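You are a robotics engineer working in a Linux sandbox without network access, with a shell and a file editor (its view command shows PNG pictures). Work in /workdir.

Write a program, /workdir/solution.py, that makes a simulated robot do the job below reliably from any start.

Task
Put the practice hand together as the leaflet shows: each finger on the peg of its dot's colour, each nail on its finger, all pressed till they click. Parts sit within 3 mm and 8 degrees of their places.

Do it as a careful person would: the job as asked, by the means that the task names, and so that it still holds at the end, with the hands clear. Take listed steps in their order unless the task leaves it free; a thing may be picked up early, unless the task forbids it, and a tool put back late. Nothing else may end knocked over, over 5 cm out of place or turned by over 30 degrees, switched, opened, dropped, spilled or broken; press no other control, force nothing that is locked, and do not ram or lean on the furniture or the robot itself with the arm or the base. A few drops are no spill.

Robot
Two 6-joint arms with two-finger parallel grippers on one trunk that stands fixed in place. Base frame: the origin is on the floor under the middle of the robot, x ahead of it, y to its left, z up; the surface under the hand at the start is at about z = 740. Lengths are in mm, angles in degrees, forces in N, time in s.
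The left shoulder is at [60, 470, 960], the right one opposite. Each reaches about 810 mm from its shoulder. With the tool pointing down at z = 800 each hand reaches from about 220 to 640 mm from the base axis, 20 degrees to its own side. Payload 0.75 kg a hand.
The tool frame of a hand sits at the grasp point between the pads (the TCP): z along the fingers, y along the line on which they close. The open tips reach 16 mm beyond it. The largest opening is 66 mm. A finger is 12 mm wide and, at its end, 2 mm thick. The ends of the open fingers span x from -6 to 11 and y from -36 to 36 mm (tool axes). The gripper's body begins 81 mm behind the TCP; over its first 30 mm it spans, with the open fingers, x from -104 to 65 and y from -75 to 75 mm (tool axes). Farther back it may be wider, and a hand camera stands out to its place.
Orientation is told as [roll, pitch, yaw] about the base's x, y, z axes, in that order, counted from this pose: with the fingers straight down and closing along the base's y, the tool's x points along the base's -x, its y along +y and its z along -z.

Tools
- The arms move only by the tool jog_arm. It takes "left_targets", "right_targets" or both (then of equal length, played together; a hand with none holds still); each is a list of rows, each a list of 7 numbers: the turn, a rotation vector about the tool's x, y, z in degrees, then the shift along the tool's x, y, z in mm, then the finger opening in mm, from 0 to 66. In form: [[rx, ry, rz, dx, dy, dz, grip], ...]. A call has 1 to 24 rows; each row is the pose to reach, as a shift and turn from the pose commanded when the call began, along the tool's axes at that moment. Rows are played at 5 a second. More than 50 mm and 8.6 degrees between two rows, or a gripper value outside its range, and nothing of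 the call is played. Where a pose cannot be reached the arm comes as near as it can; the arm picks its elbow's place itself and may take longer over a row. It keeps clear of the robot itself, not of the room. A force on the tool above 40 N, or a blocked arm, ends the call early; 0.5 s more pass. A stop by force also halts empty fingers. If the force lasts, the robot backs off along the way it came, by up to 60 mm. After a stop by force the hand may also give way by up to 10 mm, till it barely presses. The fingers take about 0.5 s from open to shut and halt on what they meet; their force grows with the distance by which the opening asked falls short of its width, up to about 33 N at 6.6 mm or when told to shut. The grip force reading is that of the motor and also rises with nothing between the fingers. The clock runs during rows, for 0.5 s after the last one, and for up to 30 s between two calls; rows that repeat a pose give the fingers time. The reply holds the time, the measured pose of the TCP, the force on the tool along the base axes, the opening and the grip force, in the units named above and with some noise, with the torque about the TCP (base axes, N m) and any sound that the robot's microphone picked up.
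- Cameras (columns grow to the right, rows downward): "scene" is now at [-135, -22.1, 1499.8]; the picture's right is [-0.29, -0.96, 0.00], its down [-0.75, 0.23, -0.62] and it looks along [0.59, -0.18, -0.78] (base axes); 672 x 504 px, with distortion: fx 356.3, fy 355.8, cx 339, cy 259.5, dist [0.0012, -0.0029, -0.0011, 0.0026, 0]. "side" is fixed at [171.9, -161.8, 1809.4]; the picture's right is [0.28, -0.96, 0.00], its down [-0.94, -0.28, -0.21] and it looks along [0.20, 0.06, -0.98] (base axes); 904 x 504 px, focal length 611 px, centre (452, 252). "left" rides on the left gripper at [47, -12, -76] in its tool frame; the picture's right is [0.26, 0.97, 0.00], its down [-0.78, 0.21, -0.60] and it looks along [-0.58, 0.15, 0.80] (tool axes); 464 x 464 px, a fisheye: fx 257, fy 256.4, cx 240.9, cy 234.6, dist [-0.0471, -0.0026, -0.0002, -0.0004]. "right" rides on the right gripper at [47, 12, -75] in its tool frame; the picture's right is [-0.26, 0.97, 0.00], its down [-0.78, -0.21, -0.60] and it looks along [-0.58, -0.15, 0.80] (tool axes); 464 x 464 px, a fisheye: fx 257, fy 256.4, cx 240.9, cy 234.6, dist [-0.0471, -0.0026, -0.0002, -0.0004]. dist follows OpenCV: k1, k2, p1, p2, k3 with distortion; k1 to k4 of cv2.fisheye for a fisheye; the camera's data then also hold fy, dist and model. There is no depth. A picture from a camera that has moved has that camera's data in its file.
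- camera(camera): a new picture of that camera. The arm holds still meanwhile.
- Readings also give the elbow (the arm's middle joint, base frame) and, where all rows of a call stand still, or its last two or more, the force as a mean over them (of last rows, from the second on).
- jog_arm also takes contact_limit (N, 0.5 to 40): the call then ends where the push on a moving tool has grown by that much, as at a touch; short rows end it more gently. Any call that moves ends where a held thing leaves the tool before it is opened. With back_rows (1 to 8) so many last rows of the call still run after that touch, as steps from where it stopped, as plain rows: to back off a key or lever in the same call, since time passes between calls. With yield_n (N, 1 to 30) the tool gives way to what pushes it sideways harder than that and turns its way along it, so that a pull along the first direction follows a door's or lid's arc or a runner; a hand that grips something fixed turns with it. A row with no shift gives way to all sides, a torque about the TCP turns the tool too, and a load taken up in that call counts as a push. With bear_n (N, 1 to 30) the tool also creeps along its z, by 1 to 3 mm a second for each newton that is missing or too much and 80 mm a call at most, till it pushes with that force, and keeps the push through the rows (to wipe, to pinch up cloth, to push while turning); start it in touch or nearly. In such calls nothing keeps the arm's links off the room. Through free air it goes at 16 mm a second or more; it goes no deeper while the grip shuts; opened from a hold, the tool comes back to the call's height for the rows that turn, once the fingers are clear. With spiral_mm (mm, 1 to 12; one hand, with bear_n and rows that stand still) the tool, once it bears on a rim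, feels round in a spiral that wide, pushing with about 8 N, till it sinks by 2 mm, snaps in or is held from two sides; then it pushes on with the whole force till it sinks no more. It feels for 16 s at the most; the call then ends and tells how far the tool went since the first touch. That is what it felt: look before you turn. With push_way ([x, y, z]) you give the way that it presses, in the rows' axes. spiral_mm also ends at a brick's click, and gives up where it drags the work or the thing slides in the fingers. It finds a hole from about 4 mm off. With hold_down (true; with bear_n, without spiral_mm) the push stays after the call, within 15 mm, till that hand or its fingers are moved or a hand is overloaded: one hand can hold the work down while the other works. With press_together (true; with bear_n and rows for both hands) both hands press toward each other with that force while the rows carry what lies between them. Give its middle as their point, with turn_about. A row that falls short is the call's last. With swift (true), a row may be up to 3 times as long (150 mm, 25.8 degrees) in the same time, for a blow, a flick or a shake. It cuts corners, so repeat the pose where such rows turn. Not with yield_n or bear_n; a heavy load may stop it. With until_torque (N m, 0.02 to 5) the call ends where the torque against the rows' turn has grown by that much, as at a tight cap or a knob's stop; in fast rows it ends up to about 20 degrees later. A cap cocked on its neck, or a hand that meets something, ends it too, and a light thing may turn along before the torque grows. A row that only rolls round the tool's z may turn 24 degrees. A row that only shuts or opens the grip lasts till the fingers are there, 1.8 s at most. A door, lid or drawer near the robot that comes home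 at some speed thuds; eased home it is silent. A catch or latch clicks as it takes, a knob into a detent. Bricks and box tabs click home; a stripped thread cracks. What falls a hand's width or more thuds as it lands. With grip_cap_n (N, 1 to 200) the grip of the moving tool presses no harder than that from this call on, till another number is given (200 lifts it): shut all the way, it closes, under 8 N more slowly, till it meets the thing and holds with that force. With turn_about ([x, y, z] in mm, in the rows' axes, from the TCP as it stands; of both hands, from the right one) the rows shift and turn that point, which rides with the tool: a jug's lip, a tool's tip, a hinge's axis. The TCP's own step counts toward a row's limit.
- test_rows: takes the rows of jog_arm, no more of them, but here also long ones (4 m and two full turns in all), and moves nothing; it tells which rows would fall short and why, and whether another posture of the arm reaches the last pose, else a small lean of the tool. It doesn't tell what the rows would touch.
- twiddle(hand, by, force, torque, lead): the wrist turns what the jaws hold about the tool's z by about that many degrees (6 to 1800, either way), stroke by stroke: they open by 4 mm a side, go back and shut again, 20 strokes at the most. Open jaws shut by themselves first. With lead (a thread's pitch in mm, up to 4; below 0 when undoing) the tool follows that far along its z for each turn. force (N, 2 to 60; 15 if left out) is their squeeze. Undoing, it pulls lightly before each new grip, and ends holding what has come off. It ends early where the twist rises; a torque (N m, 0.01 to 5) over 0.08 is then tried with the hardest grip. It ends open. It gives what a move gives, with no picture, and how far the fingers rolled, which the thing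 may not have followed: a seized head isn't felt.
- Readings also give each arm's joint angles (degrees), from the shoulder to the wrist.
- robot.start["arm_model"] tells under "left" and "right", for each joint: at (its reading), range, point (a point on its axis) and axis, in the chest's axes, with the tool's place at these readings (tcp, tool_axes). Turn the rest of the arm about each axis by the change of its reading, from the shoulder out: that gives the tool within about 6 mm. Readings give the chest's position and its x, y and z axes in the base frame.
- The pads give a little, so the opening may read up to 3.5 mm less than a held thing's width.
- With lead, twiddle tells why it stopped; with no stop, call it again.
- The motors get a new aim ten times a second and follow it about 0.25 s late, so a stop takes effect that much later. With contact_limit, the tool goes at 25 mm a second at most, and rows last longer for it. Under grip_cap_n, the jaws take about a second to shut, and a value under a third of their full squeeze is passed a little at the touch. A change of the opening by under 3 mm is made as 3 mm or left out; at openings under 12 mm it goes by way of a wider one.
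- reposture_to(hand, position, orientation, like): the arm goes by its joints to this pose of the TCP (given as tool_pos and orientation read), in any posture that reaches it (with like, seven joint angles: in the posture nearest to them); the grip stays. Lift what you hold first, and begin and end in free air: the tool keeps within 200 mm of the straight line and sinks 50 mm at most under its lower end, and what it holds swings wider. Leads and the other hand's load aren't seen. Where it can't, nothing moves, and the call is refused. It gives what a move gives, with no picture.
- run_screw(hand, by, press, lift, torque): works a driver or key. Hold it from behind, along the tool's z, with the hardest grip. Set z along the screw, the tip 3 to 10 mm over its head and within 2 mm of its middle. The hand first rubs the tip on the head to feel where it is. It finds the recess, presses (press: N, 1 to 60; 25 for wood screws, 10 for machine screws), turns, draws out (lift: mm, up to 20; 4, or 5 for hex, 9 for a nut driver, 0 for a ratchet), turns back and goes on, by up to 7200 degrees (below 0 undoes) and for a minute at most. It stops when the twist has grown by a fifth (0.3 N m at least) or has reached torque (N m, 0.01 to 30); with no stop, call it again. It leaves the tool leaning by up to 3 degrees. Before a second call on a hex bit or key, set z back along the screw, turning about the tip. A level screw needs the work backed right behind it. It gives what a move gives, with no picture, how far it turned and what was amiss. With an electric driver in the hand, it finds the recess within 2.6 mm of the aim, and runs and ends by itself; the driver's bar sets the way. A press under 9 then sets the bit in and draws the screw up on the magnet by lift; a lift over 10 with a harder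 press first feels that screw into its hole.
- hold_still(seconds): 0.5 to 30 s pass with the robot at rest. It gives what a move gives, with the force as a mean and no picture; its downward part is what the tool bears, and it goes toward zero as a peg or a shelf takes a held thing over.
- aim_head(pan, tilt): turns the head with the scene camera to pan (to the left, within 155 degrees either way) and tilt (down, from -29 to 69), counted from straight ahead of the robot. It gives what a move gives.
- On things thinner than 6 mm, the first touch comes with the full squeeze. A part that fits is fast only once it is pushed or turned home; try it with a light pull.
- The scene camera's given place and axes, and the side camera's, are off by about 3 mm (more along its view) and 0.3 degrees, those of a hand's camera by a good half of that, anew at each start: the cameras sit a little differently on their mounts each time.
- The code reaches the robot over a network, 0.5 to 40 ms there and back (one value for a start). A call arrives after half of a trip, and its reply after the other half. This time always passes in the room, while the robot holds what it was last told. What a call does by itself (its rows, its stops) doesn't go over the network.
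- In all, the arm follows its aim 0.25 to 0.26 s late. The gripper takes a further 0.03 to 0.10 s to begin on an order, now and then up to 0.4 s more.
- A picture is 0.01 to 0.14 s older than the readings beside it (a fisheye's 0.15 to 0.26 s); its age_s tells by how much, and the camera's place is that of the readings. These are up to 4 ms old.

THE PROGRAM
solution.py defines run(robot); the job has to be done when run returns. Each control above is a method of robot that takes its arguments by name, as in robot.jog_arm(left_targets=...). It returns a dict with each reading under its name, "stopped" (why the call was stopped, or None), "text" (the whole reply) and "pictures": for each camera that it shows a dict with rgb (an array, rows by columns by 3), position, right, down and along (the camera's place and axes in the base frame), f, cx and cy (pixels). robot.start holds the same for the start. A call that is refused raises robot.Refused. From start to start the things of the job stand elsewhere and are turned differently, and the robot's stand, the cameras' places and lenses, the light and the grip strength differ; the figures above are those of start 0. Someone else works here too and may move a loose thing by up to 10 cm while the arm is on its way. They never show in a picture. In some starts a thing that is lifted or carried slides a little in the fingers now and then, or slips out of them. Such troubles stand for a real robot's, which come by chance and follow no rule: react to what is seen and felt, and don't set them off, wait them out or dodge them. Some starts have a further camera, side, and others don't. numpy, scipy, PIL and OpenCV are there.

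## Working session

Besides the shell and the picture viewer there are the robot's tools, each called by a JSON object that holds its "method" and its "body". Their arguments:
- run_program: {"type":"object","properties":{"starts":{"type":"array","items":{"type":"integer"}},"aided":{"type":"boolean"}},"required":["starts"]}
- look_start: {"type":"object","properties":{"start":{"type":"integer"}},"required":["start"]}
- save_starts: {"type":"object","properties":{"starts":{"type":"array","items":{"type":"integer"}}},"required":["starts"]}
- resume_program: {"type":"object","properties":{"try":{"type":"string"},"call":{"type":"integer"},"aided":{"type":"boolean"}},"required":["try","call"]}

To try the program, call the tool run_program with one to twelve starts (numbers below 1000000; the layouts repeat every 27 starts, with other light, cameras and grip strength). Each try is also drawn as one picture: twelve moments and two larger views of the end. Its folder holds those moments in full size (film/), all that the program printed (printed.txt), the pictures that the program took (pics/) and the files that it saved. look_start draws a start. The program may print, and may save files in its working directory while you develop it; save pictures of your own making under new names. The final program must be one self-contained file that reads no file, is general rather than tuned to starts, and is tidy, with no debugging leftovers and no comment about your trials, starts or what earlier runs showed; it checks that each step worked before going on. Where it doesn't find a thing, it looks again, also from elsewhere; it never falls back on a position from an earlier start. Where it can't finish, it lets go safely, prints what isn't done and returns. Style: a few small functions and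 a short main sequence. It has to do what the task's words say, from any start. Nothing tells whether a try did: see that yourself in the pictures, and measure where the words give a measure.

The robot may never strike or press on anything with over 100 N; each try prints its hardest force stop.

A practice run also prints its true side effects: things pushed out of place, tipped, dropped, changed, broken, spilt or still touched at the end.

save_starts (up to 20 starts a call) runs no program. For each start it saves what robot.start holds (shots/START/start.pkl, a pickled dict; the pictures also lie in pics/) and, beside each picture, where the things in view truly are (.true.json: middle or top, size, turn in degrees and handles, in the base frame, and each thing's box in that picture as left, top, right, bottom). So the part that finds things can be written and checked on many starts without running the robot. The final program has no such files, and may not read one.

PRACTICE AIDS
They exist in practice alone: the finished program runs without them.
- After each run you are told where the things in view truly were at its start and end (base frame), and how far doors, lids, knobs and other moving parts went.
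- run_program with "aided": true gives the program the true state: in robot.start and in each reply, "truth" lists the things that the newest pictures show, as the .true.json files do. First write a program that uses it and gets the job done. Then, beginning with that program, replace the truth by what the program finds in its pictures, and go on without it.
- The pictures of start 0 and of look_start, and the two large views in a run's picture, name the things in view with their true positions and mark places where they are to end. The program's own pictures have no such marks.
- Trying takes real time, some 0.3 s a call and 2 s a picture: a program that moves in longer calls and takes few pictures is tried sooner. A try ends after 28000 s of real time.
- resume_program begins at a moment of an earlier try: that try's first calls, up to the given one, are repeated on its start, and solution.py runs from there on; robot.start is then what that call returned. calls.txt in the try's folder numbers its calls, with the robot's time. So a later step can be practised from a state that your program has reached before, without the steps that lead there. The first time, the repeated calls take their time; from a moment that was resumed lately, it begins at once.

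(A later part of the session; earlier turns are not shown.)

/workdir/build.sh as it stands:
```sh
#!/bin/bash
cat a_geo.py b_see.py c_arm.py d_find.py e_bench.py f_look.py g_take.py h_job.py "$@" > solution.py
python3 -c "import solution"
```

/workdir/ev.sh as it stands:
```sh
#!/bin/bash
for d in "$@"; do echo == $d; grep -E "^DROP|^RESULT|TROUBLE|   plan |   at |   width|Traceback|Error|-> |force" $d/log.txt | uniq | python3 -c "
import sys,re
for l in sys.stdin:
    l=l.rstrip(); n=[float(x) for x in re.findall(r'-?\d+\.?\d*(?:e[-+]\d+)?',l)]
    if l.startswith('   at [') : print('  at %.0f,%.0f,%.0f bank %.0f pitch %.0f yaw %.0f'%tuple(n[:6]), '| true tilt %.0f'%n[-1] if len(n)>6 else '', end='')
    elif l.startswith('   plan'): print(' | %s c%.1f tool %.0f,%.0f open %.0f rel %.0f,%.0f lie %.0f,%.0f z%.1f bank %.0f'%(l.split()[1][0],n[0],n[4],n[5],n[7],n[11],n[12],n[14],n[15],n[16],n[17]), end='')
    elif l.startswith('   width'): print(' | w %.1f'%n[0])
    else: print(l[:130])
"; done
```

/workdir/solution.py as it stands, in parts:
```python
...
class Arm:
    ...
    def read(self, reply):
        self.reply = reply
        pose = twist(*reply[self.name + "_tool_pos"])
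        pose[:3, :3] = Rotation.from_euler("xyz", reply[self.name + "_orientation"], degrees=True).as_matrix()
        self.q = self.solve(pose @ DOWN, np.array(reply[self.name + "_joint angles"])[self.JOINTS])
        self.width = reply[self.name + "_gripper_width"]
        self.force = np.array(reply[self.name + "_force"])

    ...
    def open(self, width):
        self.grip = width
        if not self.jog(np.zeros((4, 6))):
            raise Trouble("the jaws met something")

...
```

View /workdir/runs/047_start2000/film.png

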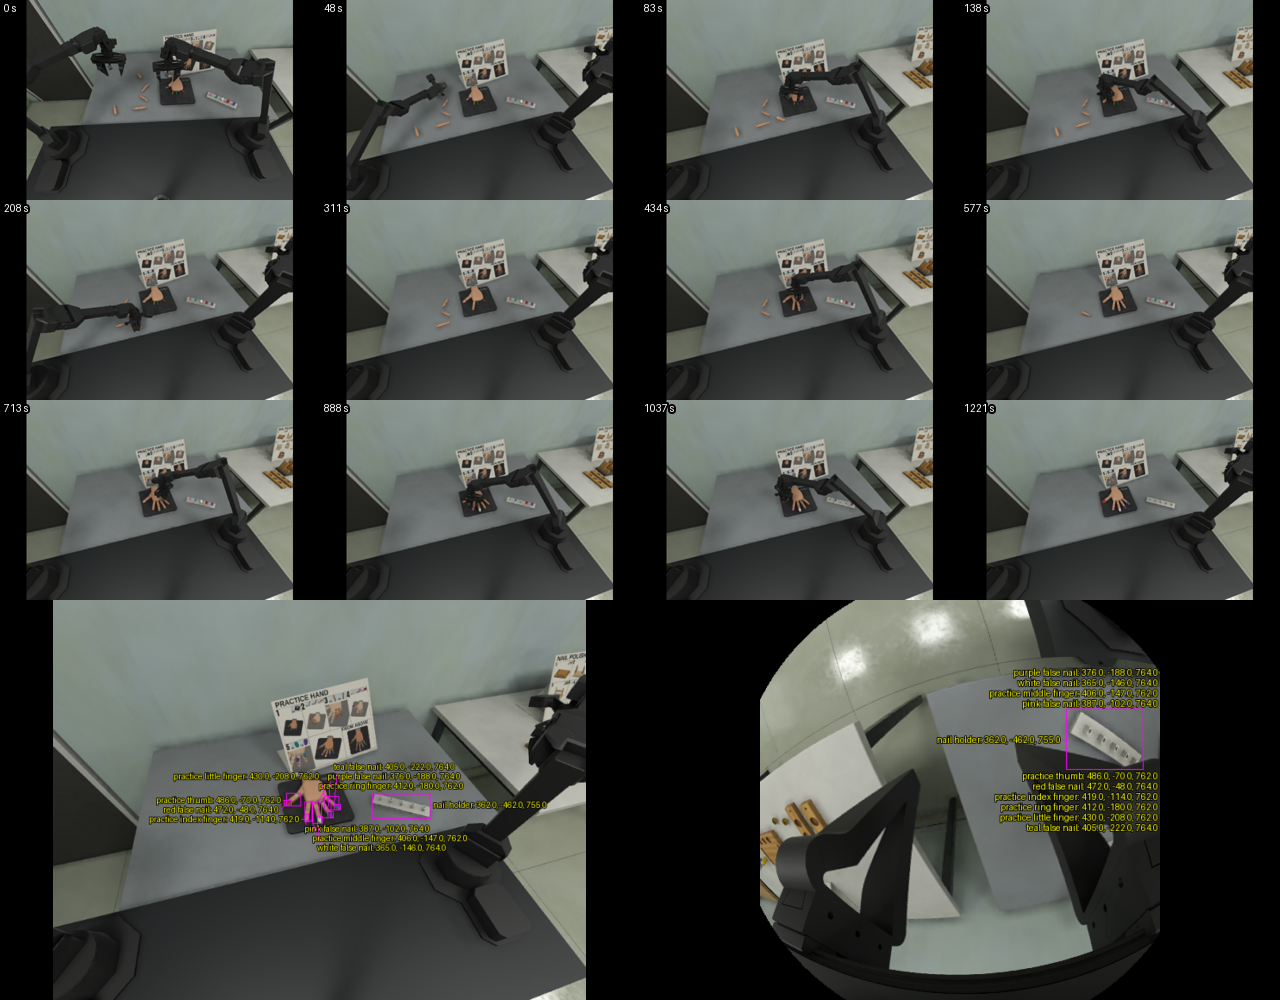

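```bash
cd /workdir && grep -E "'feel'" runs/04[67]_*/log.txt | grep -v relax | sed 's/runs.//; s/.log.txt://' | cut -c1-260; grep -c "pop" runs/04[67]_*/log.txt | grep -v ':0'; sed -n 584,623p runs/047_start2000/log.txt | cut -c1-200
```

```text
046_start2000       453 ['feel', 'lower_into_place'] [375.5, -149.7, 780.5] F [-0.9, -0.6, 5.7] w 14.8 ['the right tool went since the first touch: [0.2, -2.9, -5.1]', 'stopped in row 3 (right hand): it sank and bears again, or is held from two sides; the comm
046_start2000       508 ['feel', 'lower_into_place'] [398.4, -107.6, 785.7] F [-6.0, -7.7, 11.3] w 14.8 ['the right tool went since the first touch: [0.0, 0.7, -0.5]']
046_start2000       529 ['feel', 'lower_into_place'] [396.9, -107.7, 780.2] F [-2.0, -2.6, 0.1] w 14.8 ['the right tool went since the first touch: [1.6, 0.4, -5.4]', 'stopped in row 3 (right hand): it sank and bears again, or is held from two sides; the comma
046_start2002       449 ['feel', 'lower_into_place'] [324.9, -190.4, 782.1] F [-0.4, -1.4, 5.7] w 14.8 ['the right tool went since the first touch: [-2.2, 2.0, -6.2]', 'heard: pop', 'stopped in row 3 (right hand): it sank and bears again, or is held from two s
046_start2002       553 ['feel', 'lower_into_place'] [428.8, -101.5, 786.3] F [-3.1, -2.3, 0.0] w 17.8 ['the right tool went since the first touch: [0.3, 0.3, 0.0]', 'stopped in row 3 (right hand): it sank and bears again, or is held from two sides; the comman
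046_start2002       575 ['feel', 'lower_into_place'] [425.5, -100.5, 784.7] F [-2.9, -2.3, 0.9] w 17.8 ['the right tool went since the first touch: [-2.1, 1.7, -4.3]', 'stopped in row 3 (right hand): it sank and bears again, or is held from two sides; the comm
046_start2002       597 ['feel', 'lower_into_place'] [426.1, -102.4, 782.1] F [-2.4, -2.2, 0.3] w 17.8 ['the right tool went since the first touch: [-2.2, 1.7, -5.2]', 'stopped in row 3 (right hand): it sank and bears again, or is held from two sides; the comm
046_start2002       646 ['feel', 'lower_into_place'] [363.4, -268.2, 786.1] F [-2.7, 3.2, 5.7] w 12.8 ['the right tool went since the first touch: [-1.4, 0.8, -0.9]']
046_start2002       660 ['feel', 'lower_into_place'] [363.6, -266.9, 781.3] F [-1.1, -0.4, 3.4] w 12.8 ['the right tool went since the first touch: [1.1, 1.8, -5.5]', 'stopped in row 3 (right hand): it sank and bears again, or is held from two sides; the comma
046_start2003       449 ['feel', 'lower_into_place'] [374.8, -291.4, 784.0] F [-1.0, -1.2, 4.6] w 14.8 ['the right tool went since the first touch: [-0.2, 0.0, -5.1]', 'stopped in row 3 (right hand): it sank and bears again, or is held from two sides; the comm
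046_start2003       498 ['feel', 'lower_into_place'] [393.6, -251.6, 784.1] F [-1.2, -0.9, 5.2] w 14.8 ['the right tool went since the first touch: [-0.7, -0.3, -5.5]', 'stopped in row 3 (right hand): it sank and bears again, or is held from two sides; the com
046_start2003       754 ['feel', 'lower_into_place'] [475.0, -201.7, 782.6] F [-2.4, -0.6, 7.0] w 17.9 ['the right tool went since the first touch: [0.0, -0.4, -5.3]', 'stopped in row 3 (right hand): it sank and bears again, or is held from two sides; the comm
046_start2003       821 ['feel', 'lower_into_place'] [411.2, -367.0, 782.0] F [-1.5, 0.2, 3.3] w 12.9 ['the right tool went since the first touch: [2.0, 1.1, -5.2]', 'stopped in row 3 (right hand): it sank and bears again, or is held from two sides; the comman
046_start2004       343 ['feel', 'lower_into_place'] [375.7, -292.8, 782.5] F [-0.7, -0.6, 4.8] w 14.8 ['the right tool went since the first touch: [1.1, -0.3, -5.6]', 'stopped in row 3 (right hand): it sank and bears again, or is held from two sides; the comm
046_start2004       440 ['feel', 'lower_into_place'] [474.1, -204.2, 787.3] F [-2.4, -2.2, -0.2] w 17.8 ['the right tool went since the first touch: [-2.9, -2.1, -1.5]', 'stopped in row 3 (right hand): it sank and bears again, or is held from two sides; the co
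046_start2004       451 ['feel', 'lower_into_place'] [475.3, -204.2, 783.1] F [-10.0, 2.2, 13.9] w 17.8 ['the right tool went since the first touch: [-0.3, -0.8, 0.0]']
046_start2004       496 ['feel', 'lower_into_place'] [411.2, -368.7, 782.0] F [-0.8, -0.9, 4.1] w 12.9 ['the right tool went since the first touch: [2.7, 0.6, -5.9]', 'stopped in row 3 (right hand): it sank and bears again, or is held from two sides; the comma
046_start2004       543 ['feel', 'lower_into_place'] [383.3, -335.3, 782.4] F [-0.9, -0.7, 4.2] w 14.4 ['the right tool went since the first touch: [0.0, 2.5, -6.0]', 'stopped in row 3 (right hand): it sank and bears again, or is held from two sides; the comma
046_start2005       349 ['feel', 'lower_into_place'] [375.0, -190.9, 781.4] F [-0.3, -1.9, 3.8] w 14.8 ['the right tool went since the first touch: [-0.7, -3.2, -5.6]', 'heard: pop', 'stopped in row 3 (right hand): it sank and bears again, or is held from two 
046_start2006       470 ['feel', 'lower_into_place'] [426.0, -109.0, 783.1] F [-2.2, -2.2, 1.5] w 17.8 ['the right tool went since the first touch: [-2.3, -1.7, -5.7]', 'heard: pop', 'stopped in row 3 (right hand): it sank and bears again, or is held from two 
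046_start2006       569 ['feel', 'lower_into_place'] [334.6, -238.6, 782.6] F [-1.4, -1.2, -0.4] w 14.2 ['the right tool went since the first touch: [-1.6, 1.2, -5.9]', 'stopped in row 3 (right hand): it sank and bears again, or is held from two sides; the com
046_start2007       442 ['feel', 'lower_into_place'] [325.8, -143.7, 781.1] F [-0.5, -0.7, 5.1] w 14.8 ['the right tool went since the first touch: [1.0, -0.6, -5.3]', 'stopped in row 3 (right hand): it sank and bears again, or is held from two sides; the comm
046_start2007       486 ['feel', 'lower_into_place'] [346.1, -103.2, 781.5] F [-1.6, -2.8, 7.2] w 14.8 ['the right tool went since the first touch: [0.1, 0.2, -5.1]', 'heard: snap', 'stopped in row 3 (right hand): it sank and bears again, or is held from two s
046_start2007       616 ['feel', 'lower_into_place'] [362.7, -218.1, 781.4] F [-1.6, -1.0, 7.9] w 13.0 ['the right tool went since the first touch: [0.8, 1.4, -4.9]', 'stopped in row 3 (right hand): it sank and bears again, or is held from two sides; the comma
046_start2007       660 ['feel', 'lower_into_place'] [335.4, -186.6, 781.2] F [-3.9, 4.3, 9.7] w 14.4 ['the right tool went since the first touch: [-1.1, 0.6, -5.6]']
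046_start2008       441 ['feel', 'lower_into_place'] [345.2, -256.0, 782.4] F [-0.8, -1.2, 3.2] w 14.9 ['the right tool went since the first touch: [0.9, -0.2, -5.4]', 'stopped in row 3 (right hand): it sank and bears again, or is held from two sides; the comm
046_start2008       496 ['feel', 'lower_into_place'] [426.4, -205.5, 782.7] F [-0.9, -1.2, 5.3] w 17.8 ['the right tool went since the first touch: [-0.8, -0.4, -5.5]', 'stopped in row 3 (right hand): it sank and bears again, or is held from two sides; the com
046_start2008       583 ['feel', 'lower_into_place'] [334.3, -336.6, 781.9] F [-0.8, 0.1, 7.2] w 14.2 ['the right tool went since the first touch: [-0.7, 1.9, -5.9]', 'stopped in row 3 (right hand): it sank and bears again, or is held from two sides; the comma
046_start2009       464 ['feel', 'lower_into_place'] [344.2, -203.4, 783.3] F [-0.5, -1.7, 8.0] w 14.7 ['the right tool went since the first touch: [-0.3, -0.3, -0.1]']
046_start2010       393 ['feel', 'lower_into_place'] [326.2, -193.3, 781.9] F [-0.9, -1.1, 6.7] w 14.7 ['the right tool went since the first touch: [0.6, -0.1, -4.9]', 'stopped in row 3 (right hand): it sank and bears again, or is held from two sides; the comm
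046_start2010       593 ['feel', 'lower_into_place'] [427.7, -104.6, 789.7] F [-3.7, -3.4, -0.2] w 17.8 ['the right tool went since the first touch: [-0.5, -0.3, 1.3]', 'heard: snap', 'stopped in row 3 (right hand): it sank and bears again, or is held from two
046_start2010       731 ['feel', 'lower_into_place'] [334.7, -235.1, 781.9] F [-0.2, -1.3, 5.8] w 14.3 ['the right tool went since the first touch: [-0.6, -0.3, -5.2]', 'stopped in row 3 (right hand): it sank and bears again, or is held from two sides; the com
046_start2011       397 ['feel', 'lower_into_place'] [327.6, -246.9, 782.6] F [-8.9, -8.3, 11.4] w 14.8 ['the right tool went since the first touch: [1.8, 0.7, -5.1]']
046_start2011       438 ['feel', 'lower_into_place'] [346.5, -208.1, 781.9] F [0.5, 0.7, 8.4] w 14.8 ['the right tool went since the first touch: [-0.5, -0.5, -4.9]']
046_start2011       530 ['feel', 'lower_into_place'] [362.6, -320.9, 783.9] F [-2.0, -0.2, 5.8] w 13.0 ['the right tool went since the first touch: [-1.3, -0.8, -5.5]', 'stopped in row 3 (right hand): it sank and bears again, or is held from two sides; the com
047_start2000       406 ['feel', 'lower_into_place'] [371.8, -143.9, 786.3] F [-1.6, -1.6, 2.5] w 14.8 ['the right tool went since the first touch: [-3.8, 2.1, 0.1]', 'stopped in row 3 (right hand): it sank and bears again, or is held from two sides; the comma
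047_start2000       418 ['feel', 'lower_into_place'] [375.9, -149.8, 780.4] F [-0.6, -0.1, 4.4] w 14.8 ['the right tool went since the first touch: [-2.9, -5.3, -5.9]', 'heard: pop', 'stopped in row 3 (right hand): it sank and bears again, or is held from two 
047_start2000       468 ['feel', 'lower_into_place'] [395.8, -107.6, 780.6] F [-2.4, -1.9, 1.3] w 14.8 ['the right tool went since the first touch: [-0.4, -0.5, -5.2]', 'stopped in row 3 (right hand): it sank and bears again, or is held from two sides; the com
047_start2000       536 ['feel', 'lower_into_place'] [479.1, -51.6, 786.0] F [4.2, 4.3, 5.6] w 17.8 ['the right tool went since the first touch: [1.8, 1.7, -0.1]', 'stopped in row 3 (right hand): it sank and bears again, or is held from two sides; the commande
047_start2000       549 ['feel', 'lower_into_place'] [477.1, -57.0, 779.8] F [-3.0, -1.1, 3.4] w 17.8 ['the right tool went since the first touch: [-1.8, -1.3, -5.9]', 'heard: pop', 'stopped in row 3 (right hand): it sank and bears again, or is held from two s
047_start2000       636 ['feel', 'lower_into_place'] [385.6, -189.7, 780.6] F [-2.0, -1.4, 5.1] w 14.2 ['the right tool went since the first touch: [-1.6, 1.5, -6.1]', 'stopped in row 3 (right hand): it sank and bears again, or is held from two sides; the comm
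047_start2003       498 ['feel', 'lower_into_place'] [395.9, -252.7, 781.9] F [-4.8, -2.5, 11.0] w 14.8 ['the right tool went since the first touch: [0.9, 0.1, -4.6]']
047_start2007       404 ['feel', 'lower_into_place'] [326.3, -143.8, 781.0] F [-7.9, -7.8, 9.5] w 14.8 ['the right tool went since the first touch: [1.8, 0.1, -4.7]']
047_start2007       448 ['feel', 'lower_into_place'] [345.8, -105.3, 781.6] F [-1.1, -2.3, 5.3] w 14.8 ['the right tool went since the first touch: [0.3, -0.5, -5.1]', 'stopped in row 3 (right hand): it sank and bears again, or is held from two sides; the comm
047_start2007       514 ['feel', 'lower_into_place'] [426.2, -53.8, 780.9] F [1.9, 1.7, 5.3] w 17.6 ['the right tool went since the first touch: [-2.3, 0.5, -5.9]', 'stopped in row 3 (right hand): it sank and bears again, or is held from two sides; the command
047_start2007       609 ['feel', 'lower_into_place'] [335.1, -185.8, 786.0] F [-5.0, 0.5, 8.4] w 14.4 ['the right tool went since the first touch: [-1.6, -0.5, -1.0]']
047_start2007       623 ['feel', 'lower_into_place'] [334.7, -184.8, 781.3] F [-0.7, -0.8, 4.3] w 14.4 ['the right tool went since the first touch: [1.2, 1.5, -5.2]', 'stopped in row 3 (right hand): it sank and bears again, or is held from two sides; the comma
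047_start2010       388 ['feel', 'lower_into_place'] [324.9, -193.9, 782.0] F [0.6, -0.1, 3.0] w 14.7 ['the right tool went since the first touch: [0.5, -1.1, -5.3]', 'heard: pop', 'stopped in row 3 (right hand): it sank and bears again, or is held from two si
047_start2010       484 ['feel', 'lower_into_place'] [426.2, -103.1, 782.7] F [-2.7, -2.5, 1.4] w 17.8 ['the right tool went since the first touch: [-0.6, 0.0, -5.0]', 'stopped in row 3 (right hand): it sank and bears again, or is held from two sides; the comm
047_start2012       539 ['feel', 'lower_into_place'] [465.0, -320.6, 782.2] F [-2.2, -1.5, 6.3] w 12.8 ['the right tool went since the first touch: [1.3, 0.2, -4.2]', 'stopped in row 3 (right hand): it sank and bears again, or is held from two sides; the comma
047_start2014       397 ['feel', 'lower_into_place'] [325.5, -291.9, 780.7] F [-2.1, -0.5, 6.1] w 14.8 ['the right tool went since the first touch: [1.2, -0.3, -5.5]', 'stopped in row 3 (right hand): it sank and bears again, or is held from two sides; the comm
047_start2014       444 ['feel', 'lower_into_place'] [344.9, -252.3, 780.9] F [-2.3, -1.4, 4.6] w 14.8 ['the right tool went since the first touch: [-0.8, -0.2, -5.3]', 'stopped in row 3 (right hand): it sank and bears again, or is held from two sides; the com
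047_start2014       496 ['feel', 'lower_into_place'] [424.8, -200.9, 782.9] F [4.7, 2.8, -1.8] w 17.9 ['the right tool went since the first touch: [-0.2, 1.9, -4.2]', 'heard: snap', 'stopped in row 3 (right hand): it sank and bears again, or is held from two s
047_start2014       541 ['feel', 'lower_into_place'] [362.7, -366.6, 781.7] F [-0.4, -0.9, 5.5] w 12.9 ['the right tool went since the first touch: [-0.9, 0.2, -5.2]', 'stopped in row 3 (right hand): it sank and bears again, or is held from two sides; the comm
047_start2015       401 ['feel', 'lower_into_place'] [374.7, -189.3, 782.4] F [-1.1, -1.7, 6.9] w 14.9 ['the right tool went since the first touch: [1.3, 0.3, -5.1]', 'stopped in row 3 (right hand): it sank and bears again, or is held from two sides; the comma
047_start2015       450 ['feel', 'lower_into_place'] [394.3, -150.1, 783.1] F [-1.6, -0.5, 4.9] w 14.9 ['the right tool went since the first touch: [-1.1, -0.4, -5.7]', 'stopped in row 3 (right hand): it sank and bears again, or is held from two sides; the com
047_start2015       505 ['feel', 'lower_into_place'] [474.5, -98.8, 785.2] F [-4.2, -3.4, 0.3] w 17.8 ['the right tool went since the first touch: [0.6, 0.0, 1.6]', 'stopped in row 3 (right hand): it sank and bears again, or is held from two sides; the command
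047_start2015       548 ['feel', 'lower_into_place'] [411.7, -266.0, 782.5] F [-0.1, 0.8, 3.9] w 12.9 ['the right tool went since the first touch: [-1.6, -1.0, -5.5]', 'stopped in row 3 (right hand): it sank and bears again, or is held from two sides; the comm
047_start2015       595 ['feel', 'lower_into_place'] [383.1, -233.7, 782.5] F [-1.5, -1.7, 7.0] w 14.2 ['the right tool went since the first touch: [-0.6, -0.8, -4.9]']
047_start2016       328 ['feel', 'lower_into_place'] [325.0, -290.0, 781.1] F [-1.4, -1.0, 4.4] w 14.7 ['the right tool went since the first touch: [1.1, 0.5, -5.1]', 'stopped in row 3 (right hand): it sank and bears again, or is held from two sides; the comma
047_start2016       372 ['feel', 'lower_into_place'] [345.4, -248.2, 782.4] F [-1.0, -0.5, 2.2] w 14.7 ['the right tool went since the first touch: [-0.1, 3.9, -6.0]', 'stopped in row 3 (right hand): it sank and bears again, or is held from two sides; the comm
047_start2017       406 ['feel', 'lower_into_place'] [324.9, -190.8, 783.0] F [-0.7, -2.2, 7.4] w 14.8 ['the right tool went since the first touch: [1.4, 0.0, -5.3]', 'stopped in row 3 (right hand): it sank and bears again, or is held from two sides; the comma
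047_start2017       454 ['feel', 'lower_into_place'] [343.8, -154.4, 783.9] F [-0.4, -1.2, 6.3] w 14.8 ['the right tool went since the first touch: [0.0, -1.5, -5.5]', 'stopped in row 3 (right hand): it sank and bears again, or is held from two sides; the comm
047_start2017       510 ['feel', 'lower_into_place'] [425.8, -102.3, 787.9] F [-0.3, 3.2, 8.5] w 17.9 ['the right tool went since the first touch: [-0.7, 0.7, -0.8]']
047_start2017       611 ['feel', 'lower_into_place'] [334.1, -234.2, 782.5] F [0.1, -0.5, 6.0] w 14.3 ['the right tool went since the first touch: [0.0, -2.2, -5.6]', 'stopped in row 3 (right hand): it sank and bears again, or is held from two sides; the comma
047_start2018       374 ['feel', 'lower_into_place'] [326.8, -342.5, 781.1] F [-1.1, -0.8, 8.0] w 15.0 ['the right tool went since the first touch: [1.1, 0.7, -5.0]']
047_start2018       460 ['feel', 'lower_into_place'] [427.2, -250.5, 786.0] F [1.2, 0.9, 5.7] w 17.7 ['the right tool went since the first touch: [0.6, 0.3, 0.0]', 'heard: snap', 'stopped in row 3 (right hand): it sank and bears again, or is held from two side
047_start2018       475 ['feel', 'lower_into_place'] [425.9, -251.7, 780.8] F [-2.4, -1.7, 6.8] w 17.7 ['the right tool went since the first touch: [-1.0, -0.8, -4.8]']
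047_start2019       421 ['feel', 'lower_into_place'] [324.1, -139.0, 783.0] F [-1.1, -0.8, 4.5] w 14.9 ['the right tool went since the first touch: [0.8, 0.7, -5.4]', 'stopped in row 3 (right hand): it sank and bears again, or is held from two sides; the comma
047_start2019       525 ['feel', 'lower_into_place'] [426.8, -45.7, 788.7] F [2.0, 1.1, 3.9] w 17.8 ['the right tool went since the first touch: [1.0, 1.3, -0.1]', 'stopped in row 3 (right hand): it sank and bears again, or is held from two sides; the commande
047_start2019       544 ['feel', 'lower_into_place'] [422.3, -49.9, 783.7] F [3.5, 2.1, 5.5] w 17.8 ['the right tool went since the first touch: [-2.1, -2.1, -4.0]', 'stopped in row 3 (right hand): it sank and bears again, or is held from two sides; the comman
047_start2019       585 ['feel', 'lower_into_place'] [361.4, -215.0, 782.3] F [-2.9, -1.6, 6.3] w 12.7 ['the right tool went since the first touch: [-0.6, 1.1, -5.6]', 'stopped in row 3 (right hand): it sank and bears again, or is held from two sides; the comm
047_start2019       631 ['feel', 'lower_into_place'] [333.5, -180.7, 782.8] F [-0.8, -0.2, 5.8] w 14.4 ['the right tool went since the first touch: [-1.2, 0.6, -5.3]', 'stopped in row 3 (right hand): it sank and bears again, or is held from two sides; the comm
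runs/046_start2000/log.txt:2
runs/046_start2001/log.txt:1
runs/046_start2002/log.txt:2
runs/046_start2003/log.txt:1
runs/046_start2005/log.txt:3
runs/046_start2006/log.txt:1
runs/046_start2007/log.txt:2
runs/046_start2009/log.txt:1
runs/046_start2010/log.txt:1
runs/047_start2000/log.txt:2
runs/047_start2007/log.txt:1
runs/047_start2010/log.txt:1
runs/047_start2013/log.txt:1
runs/047_start2014/log.txt:2
runs/047_start2015/log.txt:1
runs/047_start2016/log.txt:1
runs/047_start2017/log.txt:1
runs/047_start2018/log.txt:2
runs/047_start2019/log.txt:1
   [82] sight white 1.00 n35 [-0.05  0.09  0.16  0.02 -0.98  0.03]
   [82] find_hand base 0.93 n345 [-0.02  0.21  0.37 -0.02 -0.11 -0.08]
   [82] find_play other 0.88 n58 [-0.01 -0.02  0.01 -0.    0.   -0.05]
      miss [ 0.39 -0.65 13.    0.   -0.9   0.1 ] hold [-1.3   0.16 -1.54 -0.18  5.88 -0.12]
         mv creep r miss [-0.09  0.69  0.48] st 470 want [-0.22  0.81 -0.65] short [-0.   -0.1   0.28 -0.15 -0.32 -0.12] trim [ 0.08 -0.01 -0.17 -0.17  0.09  0.27] slack [0.17 0.22 0.04 0.21 0.17 0.31
         mv creep r miss [ 0.8  -0.23 -0.22] st 470 want [-0.   -0.1   0.28] short [-0.06  0.18 -0.36  0.34  0.63 -0.13] trim [ 0.08 -0.01 -0.25 -0.1   0.27  0.25] slack [ 0.17  0.22 -0.02  0.16  0.1 
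         mv creep r miss [-0.19 -0.56 -0.34] st 470 want [-0.06  0.18 -0.36] short [-0.06  0.11 -0.27  0.21  0.27 -0.15] trim [ 0.08  0.01 -0.3  -0.06  0.33  0.22] slack [0.17 0.23 0.02 0.19 0.14 0.35
         mv creep r miss [-0.01 -0.25  0.07] st 470 want [-0.06  0.11 -0.27] short [-0.03  0.06 -0.09  0.13  0.08 -0.09] trim [ 0.08  0.02 -0.32 -0.04  0.34  0.2 ] slack [0.17 0.24 0.04 0.21 0.15 0.36
   [83] sight white 0.97 n35 [-0.04  0.03  0.12 -0.01 -0.27 -0.02]
   [83] find_hand base 0.93 n342 [-0.2  -0.05  0.   -0.03 -0.09 -0.  ]
   [83] find_play other 0.86 n59 [-0.    0.    0.01 -0.    0.   -0.01]
      miss [ 0.17 -0.17  9.64 -0.04 -0.4   0.02] hold [-1.26  0.13 -1.65 -0.17  6.15 -0.1 ]
         mv lower_into_place r miss [-0.82  0.44  0.68] st 470 want [-0.12  0.57 -0.2 ] short [-0.12  0.11 -0.06  0.03 -0.06 -0.03] trim [ 0.08  0.02 -0.32 -0.04  0.34  0.2 ] slack [0.17 0.24 0.04 0.2
         mv lower_into_place r miss [-0.71  0.46  3.19] st 470 want [-0.12  0.4  -0.02] short [-0.09  0.43 -0.08 -0.02 -0.28  0.01] trim [ 0.08  0.02 -0.32 -0.04  0.34  0.2 ] slack [0.17 0.24 0.04 0.2
       406 ['feel', 'lower_into_place'] [371.8, -143.9, 786.3] F [-1.6, -1.6, 2.5] w 14.8 ['the right tool went since the first touch: [-3.8, 2.1, 0.1]', 'stopped in row 3 (right hand): it sank and be
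   [84] sight white 1.00 n35 [ 0.01  0.09  0.29  0.01 -1.04  0.17]
   [84] find_hand base 0.91 n336 [ 0.19 -0.08 -0.14 -0.12 -0.06  0.01]
   [84] find_play other 0.87 n82 [ 0.03  0.01  0.   -0.   -0.   -0.05]
      miss [-4.71  2.49  7.21  0.28 -1.08  0.4 ] hold [-1.31  0.04 -1.92 -0.18  7.18 -0.27]
         mv rise r miss [3.36 3.4  8.02] st 469 want [ 0.   -0.37 -0.06] short [-0.02  0.71  0.57  0.05 -0.36 -0.13] trim [ 0.08  0.02 -0.32 -0.04  0.34  0.2 ] slack [0.17 0.24 0.04 0.21 0.15 0.36]
         mv creep r miss [3.63 4.9  8.89] st 473 want [-0.95  1.58 -0.77] short [-0.04  0.85  0.51 -0.22 -0.05  0.12] trim [ 0.07  0.33 -0.21 -0.08  0.33  0.22] slack [ 0.18  0.32 -0.04  0.18  0.14  0
         mv creep r miss [3.38 2.96 5.45] st 473 want [-0.04  0.85  0.51] short [-0.03  0.45  0.47  0.14 -0.03 -0.61] trim [ 0.07  0.42 -0.12 -0.05  0.33  0.06] slack [0.18 0.39 0.03 0.16 0.14 0.27]
         mv creep r miss [0.65 1.5  2.24] st 473 want [-0.03  0.45  0.47] short [-0.05  0.24  0.08 -0.08  0.05  0.24] trim [ 0.07  0.47 -0.1  -0.07  0.33  0.1 ] slack [0.18 0.42 0.04 0.15 0.14 0.23]
         mv creep r miss [1.25 0.31 1.71] st 473 want [-0.05  0.24  0.08] short [-0.05  0.16  0.13  0.32 -0.06 -0.46] trim [ 0.07  0.5  -0.1  -0.07  0.33  0.01] slack [0.18 0.45 0.04 0.15 0.14 0.16]
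         mv creep r miss [-0.15  0.94  0.63] st 473 want [-0.05  0.16  0.13] short [-0.04 -0.05  0.22 -0.13 -0.22  0.19] trim [ 0.07  0.5  -0.06 -0.09  0.33  0.05] slack [0.18 0.44 0.08 0.13 0.14 0.13
         mv creep r miss [0.5  0.75 1.83] st 473 want [-0.04 -0.05  0.22] short [-0.01  0.16  0.13 -0.02 -0.14  0.24] trim [ 0.07  0.5  -0.03 -0.1   0.3   0.1 ] slack [0.18 0.44 0.1  0.13 0.16 0.17]
         mv creep r miss [-0.01 -0.1   0.32] st 473 want [-0.01  0.16  0.13] short [-0.03  0.05 -0.02  0.09 -0.02 -0.  ] trim [ 0.07  0.51 -0.04 -0.1   0.3   0.1 ] slack [0.18 0.45 0.09 0.13 0.16 0.17
   [85] sight white 1.00 n35 [-0.03  0.01  0.12  0.04 -0.3   0.07]
   [85] find_hand base 0.94 n340 [ 0.01 -0.02  0.31 -0.08 -0.14  0.05]
   [85] find_play other 0.86 n58 [ 0.05  0.05  0.01 -0.    0.    0.07]
      miss [-0.01  0.04  9.76 -0.05 -0.29  0.08] hold [-1.3   0.04 -2.03 -0.21  7.48 -0.34]
         mv lower_into_place r miss [1.94 2.31 2.6 ] st 473 want [-0.12  0.52 -0.1 ] short [-0.13  0.06  0.54  0.24 -0.2  -0.24] trim [ 0.07  0.51 -0.04 -0.1   0.3   0.1 ] slack [0.18 0.45 0.09 0.13 0
       418 ['feel', 'lower_into_place'] [375.9, -149.8, 780.4] F [-0.6, -0.1, 4.4] w 14.8 ['the right tool went since the first touch: [-2.9, -5.3, -5.9]', 'heard: pop', 'stopped in row 3 (right hand)
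   [86] sight white 0.97 n35 [ 0.07  0.04  0.21 -0.01 -0.63 -0.  ]
   [86] find_hand base 0.83 n355 [-0.09 -0.18 -0.14 -0.07 -0.14  0.02]
   [86] find_play other 0.82 n57 [-0.07  0.04 -0.01 -0.   -0.    2.18]
      miss [-0.05 -0.16  1.7   0.83 -1.45 -2.47] hold [-1.39  0.   -2.23 -0.21  8.11 -0.34]
let_go right call 419 clock 800.1 real 888
       420 ['open', 'let_go'] [375.9, -149.4, 780.8] F [0.7, 0.0, -0.4] w 22.8 ['heard: snap']
         mv let_go r miss [2.   2.75 6.84] st 468 want [ 0.   -2.26 -0.38] short [-0.01  0.69  0.32 -0.16 -0.23  0.24] trim [ 0.07  0.72  0.03 -0.13  0.25  0.15] slack [0.18 0.37 0.04 0.15 0.13 0.21]
```

```bash
cd /workdir && for d in runs/04[67]_*; do awk -v d=${d#runs/} '/^assemble/{p=$2} /heard: .*pop/{print d,p,substr($0,7,140); n=1; next} n&&/heard/{print "            then",p,substr($0,7,50); n=0}' $d/log.txt; done
```

```text
046_start2000 red  608 ['move', 'move'] [476.7, -57.2, 785.4] F [-0.9, -1.1, 2.3] w 0.0 ['heard: pop']
            then red  610 ['press', 'press_home'] [477.0, -57.2, 785.1]
046_start2000 red  611 ['press', 'press_home'] [476.7, -56.9, 785.4] F [-2.1, -1.3, -0.3] w 0.0 ['heard: pop']
            then red  612 ['move', 'move'] [477.7, -56.6, 794.0] F [4.0
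046_start2001 red  448 ['move', 'move'] [474.1, -248.0, 787.1] F [-1.0, -0.8, 4.9] w 0.0 ['heard: pop']
            then red  451 ['press', 'press_home'] [474.4, -248.2, 785.6
046_start2002 white  449 ['feel', 'lower_into_place'] [324.9, -190.4, 782.1] F [-0.4, -1.4, 5.7] w 14.8 ['the right tool went since the first touch: [-2.2, 2.0,
            then white  451 ['open', 'let_go'] [324.9, -190.4, 782.1] F [
046_start2002 pink  506 ['press', 'press_home'] [345.3, -155.0, 784.7] F [0.8, -0.3, -1.2] w 0.0 ['heard: pop']
            then pink  507 ['move', 'move'] [346.2, -154.3, 793.2] F [-0
046_start2003 red  751 ['move', 'move'] [473.5, -201.9, 788.3] F [0.2, -0.1, 2.9] w 17.9 ['heard: pop']
            then red  752 ['move', 'move'] [475.2, -201.0, 788.1] F [-7
046_start2005 white  349 ['feel', 'lower_into_place'] [375.0, -190.9, 781.4] F [-0.3, -1.9, 3.8] w 14.8 ['the right tool went since the first touch: [-0.7, -3.2
            then white  351 ['open', 'let_go'] [375.1, -190.6, 781.7] F [
046_start2005 red  453 ['press', 'press_home'] [473.5, -97.8, 786.8] F [-0.1, -0.4, 12.0] w 0.0 ['heard: pop']
            then red  454 ['press', 'press_home'] [473.5, -97.8, 786.6]
046_start2005 red  456 ['press', 'press_home'] [472.8, -98.3, 786.1] F [0.8, 0.9, -1.3] w 0.0 ['heard: pop']
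            then red  457 ['move', 'move'] [473.0, -98.7, 794.9] F [0.5
046_start2006 red  470 ['feel', 'lower_into_place'] [426.0, -109.0, 783.1] F [-2.2, -2.2, 1.5] w 17.8 ['the right tool went since the first touch: [-2.3, -1.7
            then red  472 ['open', 'let_go'] [426.6, -109.4, 783.2] F [
046_start2007 pink  485 ['move', 'move'] [346.0, -103.3, 786.3] F [-0.2, -1.7, 9.5] w 14.8 ['heard: pop']
            then pink  486 ['feel', 'lower_into_place'] [346.1, -103.2, 
046_start2007 red  562 ['move', 'move'] [425.4, -54.6, 786.2] F [-0.4, -0.6, 6.0] w 0.0 ['heard: pop']
            then red  564 ['press', 'press_home'] [425.7, -54.6, 784.9]
046_start2009 red  520 ['move', 'move'] [424.1, -153.0, 788.1] F [-1.6, -1.3, 3.4] w 0.0 ['heard: pop']
            then red  521 ['press', 'press_home'] [424.1, -152.6, 787.0
046_start2010 red  592 ['move', 'move'] [428.2, -104.4, 788.3] F [1.9, -0.1, 9.1] w 17.8 ['heard: pop']
            then red  593 ['feel', 'lower_into_place'] [427.7, -104.6, 
047_start2000 white  418 ['feel', 'lower_into_place'] [375.9, -149.8, 780.4] F [-0.6, -0.1, 4.4] w 14.8 ['the right tool went since the first touch: [-2.9, -5.3
            then white  420 ['open', 'let_go'] [375.9, -149.4, 780.8] F [
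047_start2000 red  549 ['feel', 'lower_into_place'] [477.1, -57.0, 779.8] F [-3.0, -1.1, 3.4] w 17.8 ['the right tool went since the first touch: [-1.8, -1.3,
            then red  551 ['open', 'let_go'] [477.7, -57.6, 780.6] F [-
047_start2007 pink  459 ['press', 'press_home'] [345.0, -103.7, 786.3] F [-3.4, -4.4, 11.5] w 0.0 ['heard: pop']
            then pink  461 ['press', 'press_home'] [345.3, -103.8, 785.9
047_start2010 white  388 ['feel', 'lower_into_place'] [324.9, -193.9, 782.0] F [0.6, -0.1, 3.0] w 14.7 ['the right tool went since the first touch: [0.5, -1.1, 
            then white  390 ['open', 'let_go'] [324.8, -193.9, 782.0] F [
047_start2013 red  537 ['move', 'move'] [426.8, -100.2, 787.4] F [-4.3, -4.3, 1.4] w 17.8 ['heard: pop']
            then red  538 ['move', 'move'] [425.9, -101.2, 785.3] F [-0
047_start2014 red  494 ['move', 'move'] [425.0, -202.8, 787.2] F [0.0, -0.8, 5.8] w 17.9 ['heard: pop']
            then red  496 ['feel', 'lower_into_place'] [424.8, -200.9, 
047_start2014 red  509 ['press', 'press_home'] [424.5, -201.2, 785.1] F [-0.2, 0.1, -1.1] w 0.0 ['heard: pop']
            then red  510 ['move', 'move'] [426.4, -200.8, 797.2] F [0.
047_start2015 red  515 ['press', 'press_home'] [475.1, -100.0, 787.9] F [-1.5, -2.1, -0.2] w 0.0 ['heard: pop']
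            then red  516 ['move', 'move'] [476.8, -98.6, 798.7] F [2.7
047_start2016 red  423 ['move', 'move'] [424.1, -198.6, 783.6] F [0.0, 0.1, 0.9] w 17.7 ['heard: pop']
            then red  426 ['open', 'let_go'] [425.4, -198.4, 782.3] F [
047_start2017 pink  465 ['press', 'press_home'] [342.4, -153.3, 786.9] F [0.4, -0.3, -0.9] w 0.0 ['heard: pop']
            then pink  466 ['move', 'move'] [342.3, -152.6, 795.1] F [0.
047_start2018 pink  415 ['move', 'move'] [344.6, -302.7, 783.3] F [1.7, -0.8, 2.5] w 15.0 ['heard: pop']
            then pink  418 ['open', 'let_go'] [345.1, -302.3, 781.7] F [
047_start2018 red  459 ['move', 'move'] [426.6, -250.6, 786.1] F [-3.5, -2.0, 5.6] w 17.7 ['heard: pop']
            then red  460 ['feel', 'lower_into_place'] [427.2, -250.5, 
047_start2019 red  551 ['move', 'move'] [422.4, -48.5, 788.7] F [0.8, 0.8, 8.0] w 0.0 ['heard: pop']
            then red  552 ['press', 'press_home'] [422.4, -48.6, 787.3]
```

```bash
cd /workdir && ./build.sh && awk 'length>120{print FILENAME": "FNR": "length}' ?_*.py; python3 -m pyflakes solution.py 2>&1 | head; python3 - <<'EOF'
import ast,re
src=open('/workdir/solution.py').read(); t=ast.parse(src)
names=[n.name for n in ast.walk(t) if isinstance(n,(ast.FunctionDef,ast.ClassDef))]
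names+=[x.id for n in t.body if isinstance(n,ast.Assign) for tg in n.targets for x in ast.walk(tg) if isinstance(x,ast.Name)]
print([n for n in names if len(re.findall(r'\b'+n+r'\b',src))<2])
for f in ast.walk(t):
    if isinstance(f,ast.FunctionDef):
        used={x.id for x in ast.walk(f) if isinstance(x,ast.Name) and isinstance(x.ctx,ast.Load)}
        un=[a.arg for a in f.args.args if a.arg not in used and a.arg!='self']+[x.id for x in ast.walk(f) if isinstance(x,ast.Name) and isinstance(x.ctx,ast.Store) and x.id not in used and x.id!='_']
        if un: print(f.name,un)
print(sorted(((f.end_lineno-f.lineno+1,f.name) for f in ast.walk(t) if isinstance(f,ast.FunctionDef)),reverse=True)[:14])
print([f.name for f in ast.walk(t) if isinstance(f,ast.FunctionDef) and not ast.get_docstring(f) and f.end_lineno-f.lineno>3])
EOF
for s in 2003 2013 2017; do ./ev.sh runs/047_start$s | grep -A4 slipped; done; for d in runs/047_*; do grep -c "mv creep" $d/log.txt; done | xargs; for d in runs/046_*; do grep -c "mv creep" $d/log.txt; done | xargs
```

```text
a_geo.py: 226: 122
c_arm.py: 156: 121
d_find.py: 91: 121
h_job.py: 93: 124
python3.13: No module named pyflakes
['run']
put_down ['grip']
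[(33, 'lower_into_place'), (32, 'outline'), (30, 'scan'), (27, 'is_in_place'), (27, 'calibrate'), (21, 'assemble'), (20, 'survey'), (20, 'fit'), (18, 'play'), (18, 'base_shape'), (17, 'take_from_holder'), (17, 'search'), (17, 'plan_relay'), (17, 'finger_shape')]
['twist', 'frame', 'seat_on_base', 'put_down', 'back_off', 'is_well_held', 'put_on', 'run', '__init__', 'call', '__init__', 'forward', 'read', 'joints_for', 'look', '__init__', 'depth_behind_leaflet', 'look_at']
TROUBLE it slipped out of the jaws call 437
   -> False clicks 6 of 6 []
  at 356,-213,760 bank -44 pitch -6 yaw 136  | r c2.1 tool -8,0 open 37 rel -2,44 lie 295,-217 z748.1 bank 0 | w 26.6
  at 298,-218,747 bank 0 pitch -22 yaw 151  | w 14.8
   -> True clicks 7 of 7 []
TROUBLE it slipped out of the jaws call 188
   -> False clicks 2 of 2 []
  at 392,58,741 bank 0 pitch 0 yaw 165  | l c0.1 tool 0,0 open 30 rel 0,0 lie 336,0 z740.0 bank 0 | w 15.7
  at 333,3,740 bank 0 pitch 0 yaw 180  | w 17.3
   -> True clicks 3 of 3 []
TROUBLE it slipped out of the jaws call 317
   -> False clicks 4 of 4 []
  at 329,-20,741 bank 0 pitch 0 yaw -154  | w 15.3
   -> True clicks 5 of 5 []
 | w 14.8
188 150 185 145 166 188 157 167 137 173 123 183
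186 120 241 200 142 128 143 200 154 144 196 146
```

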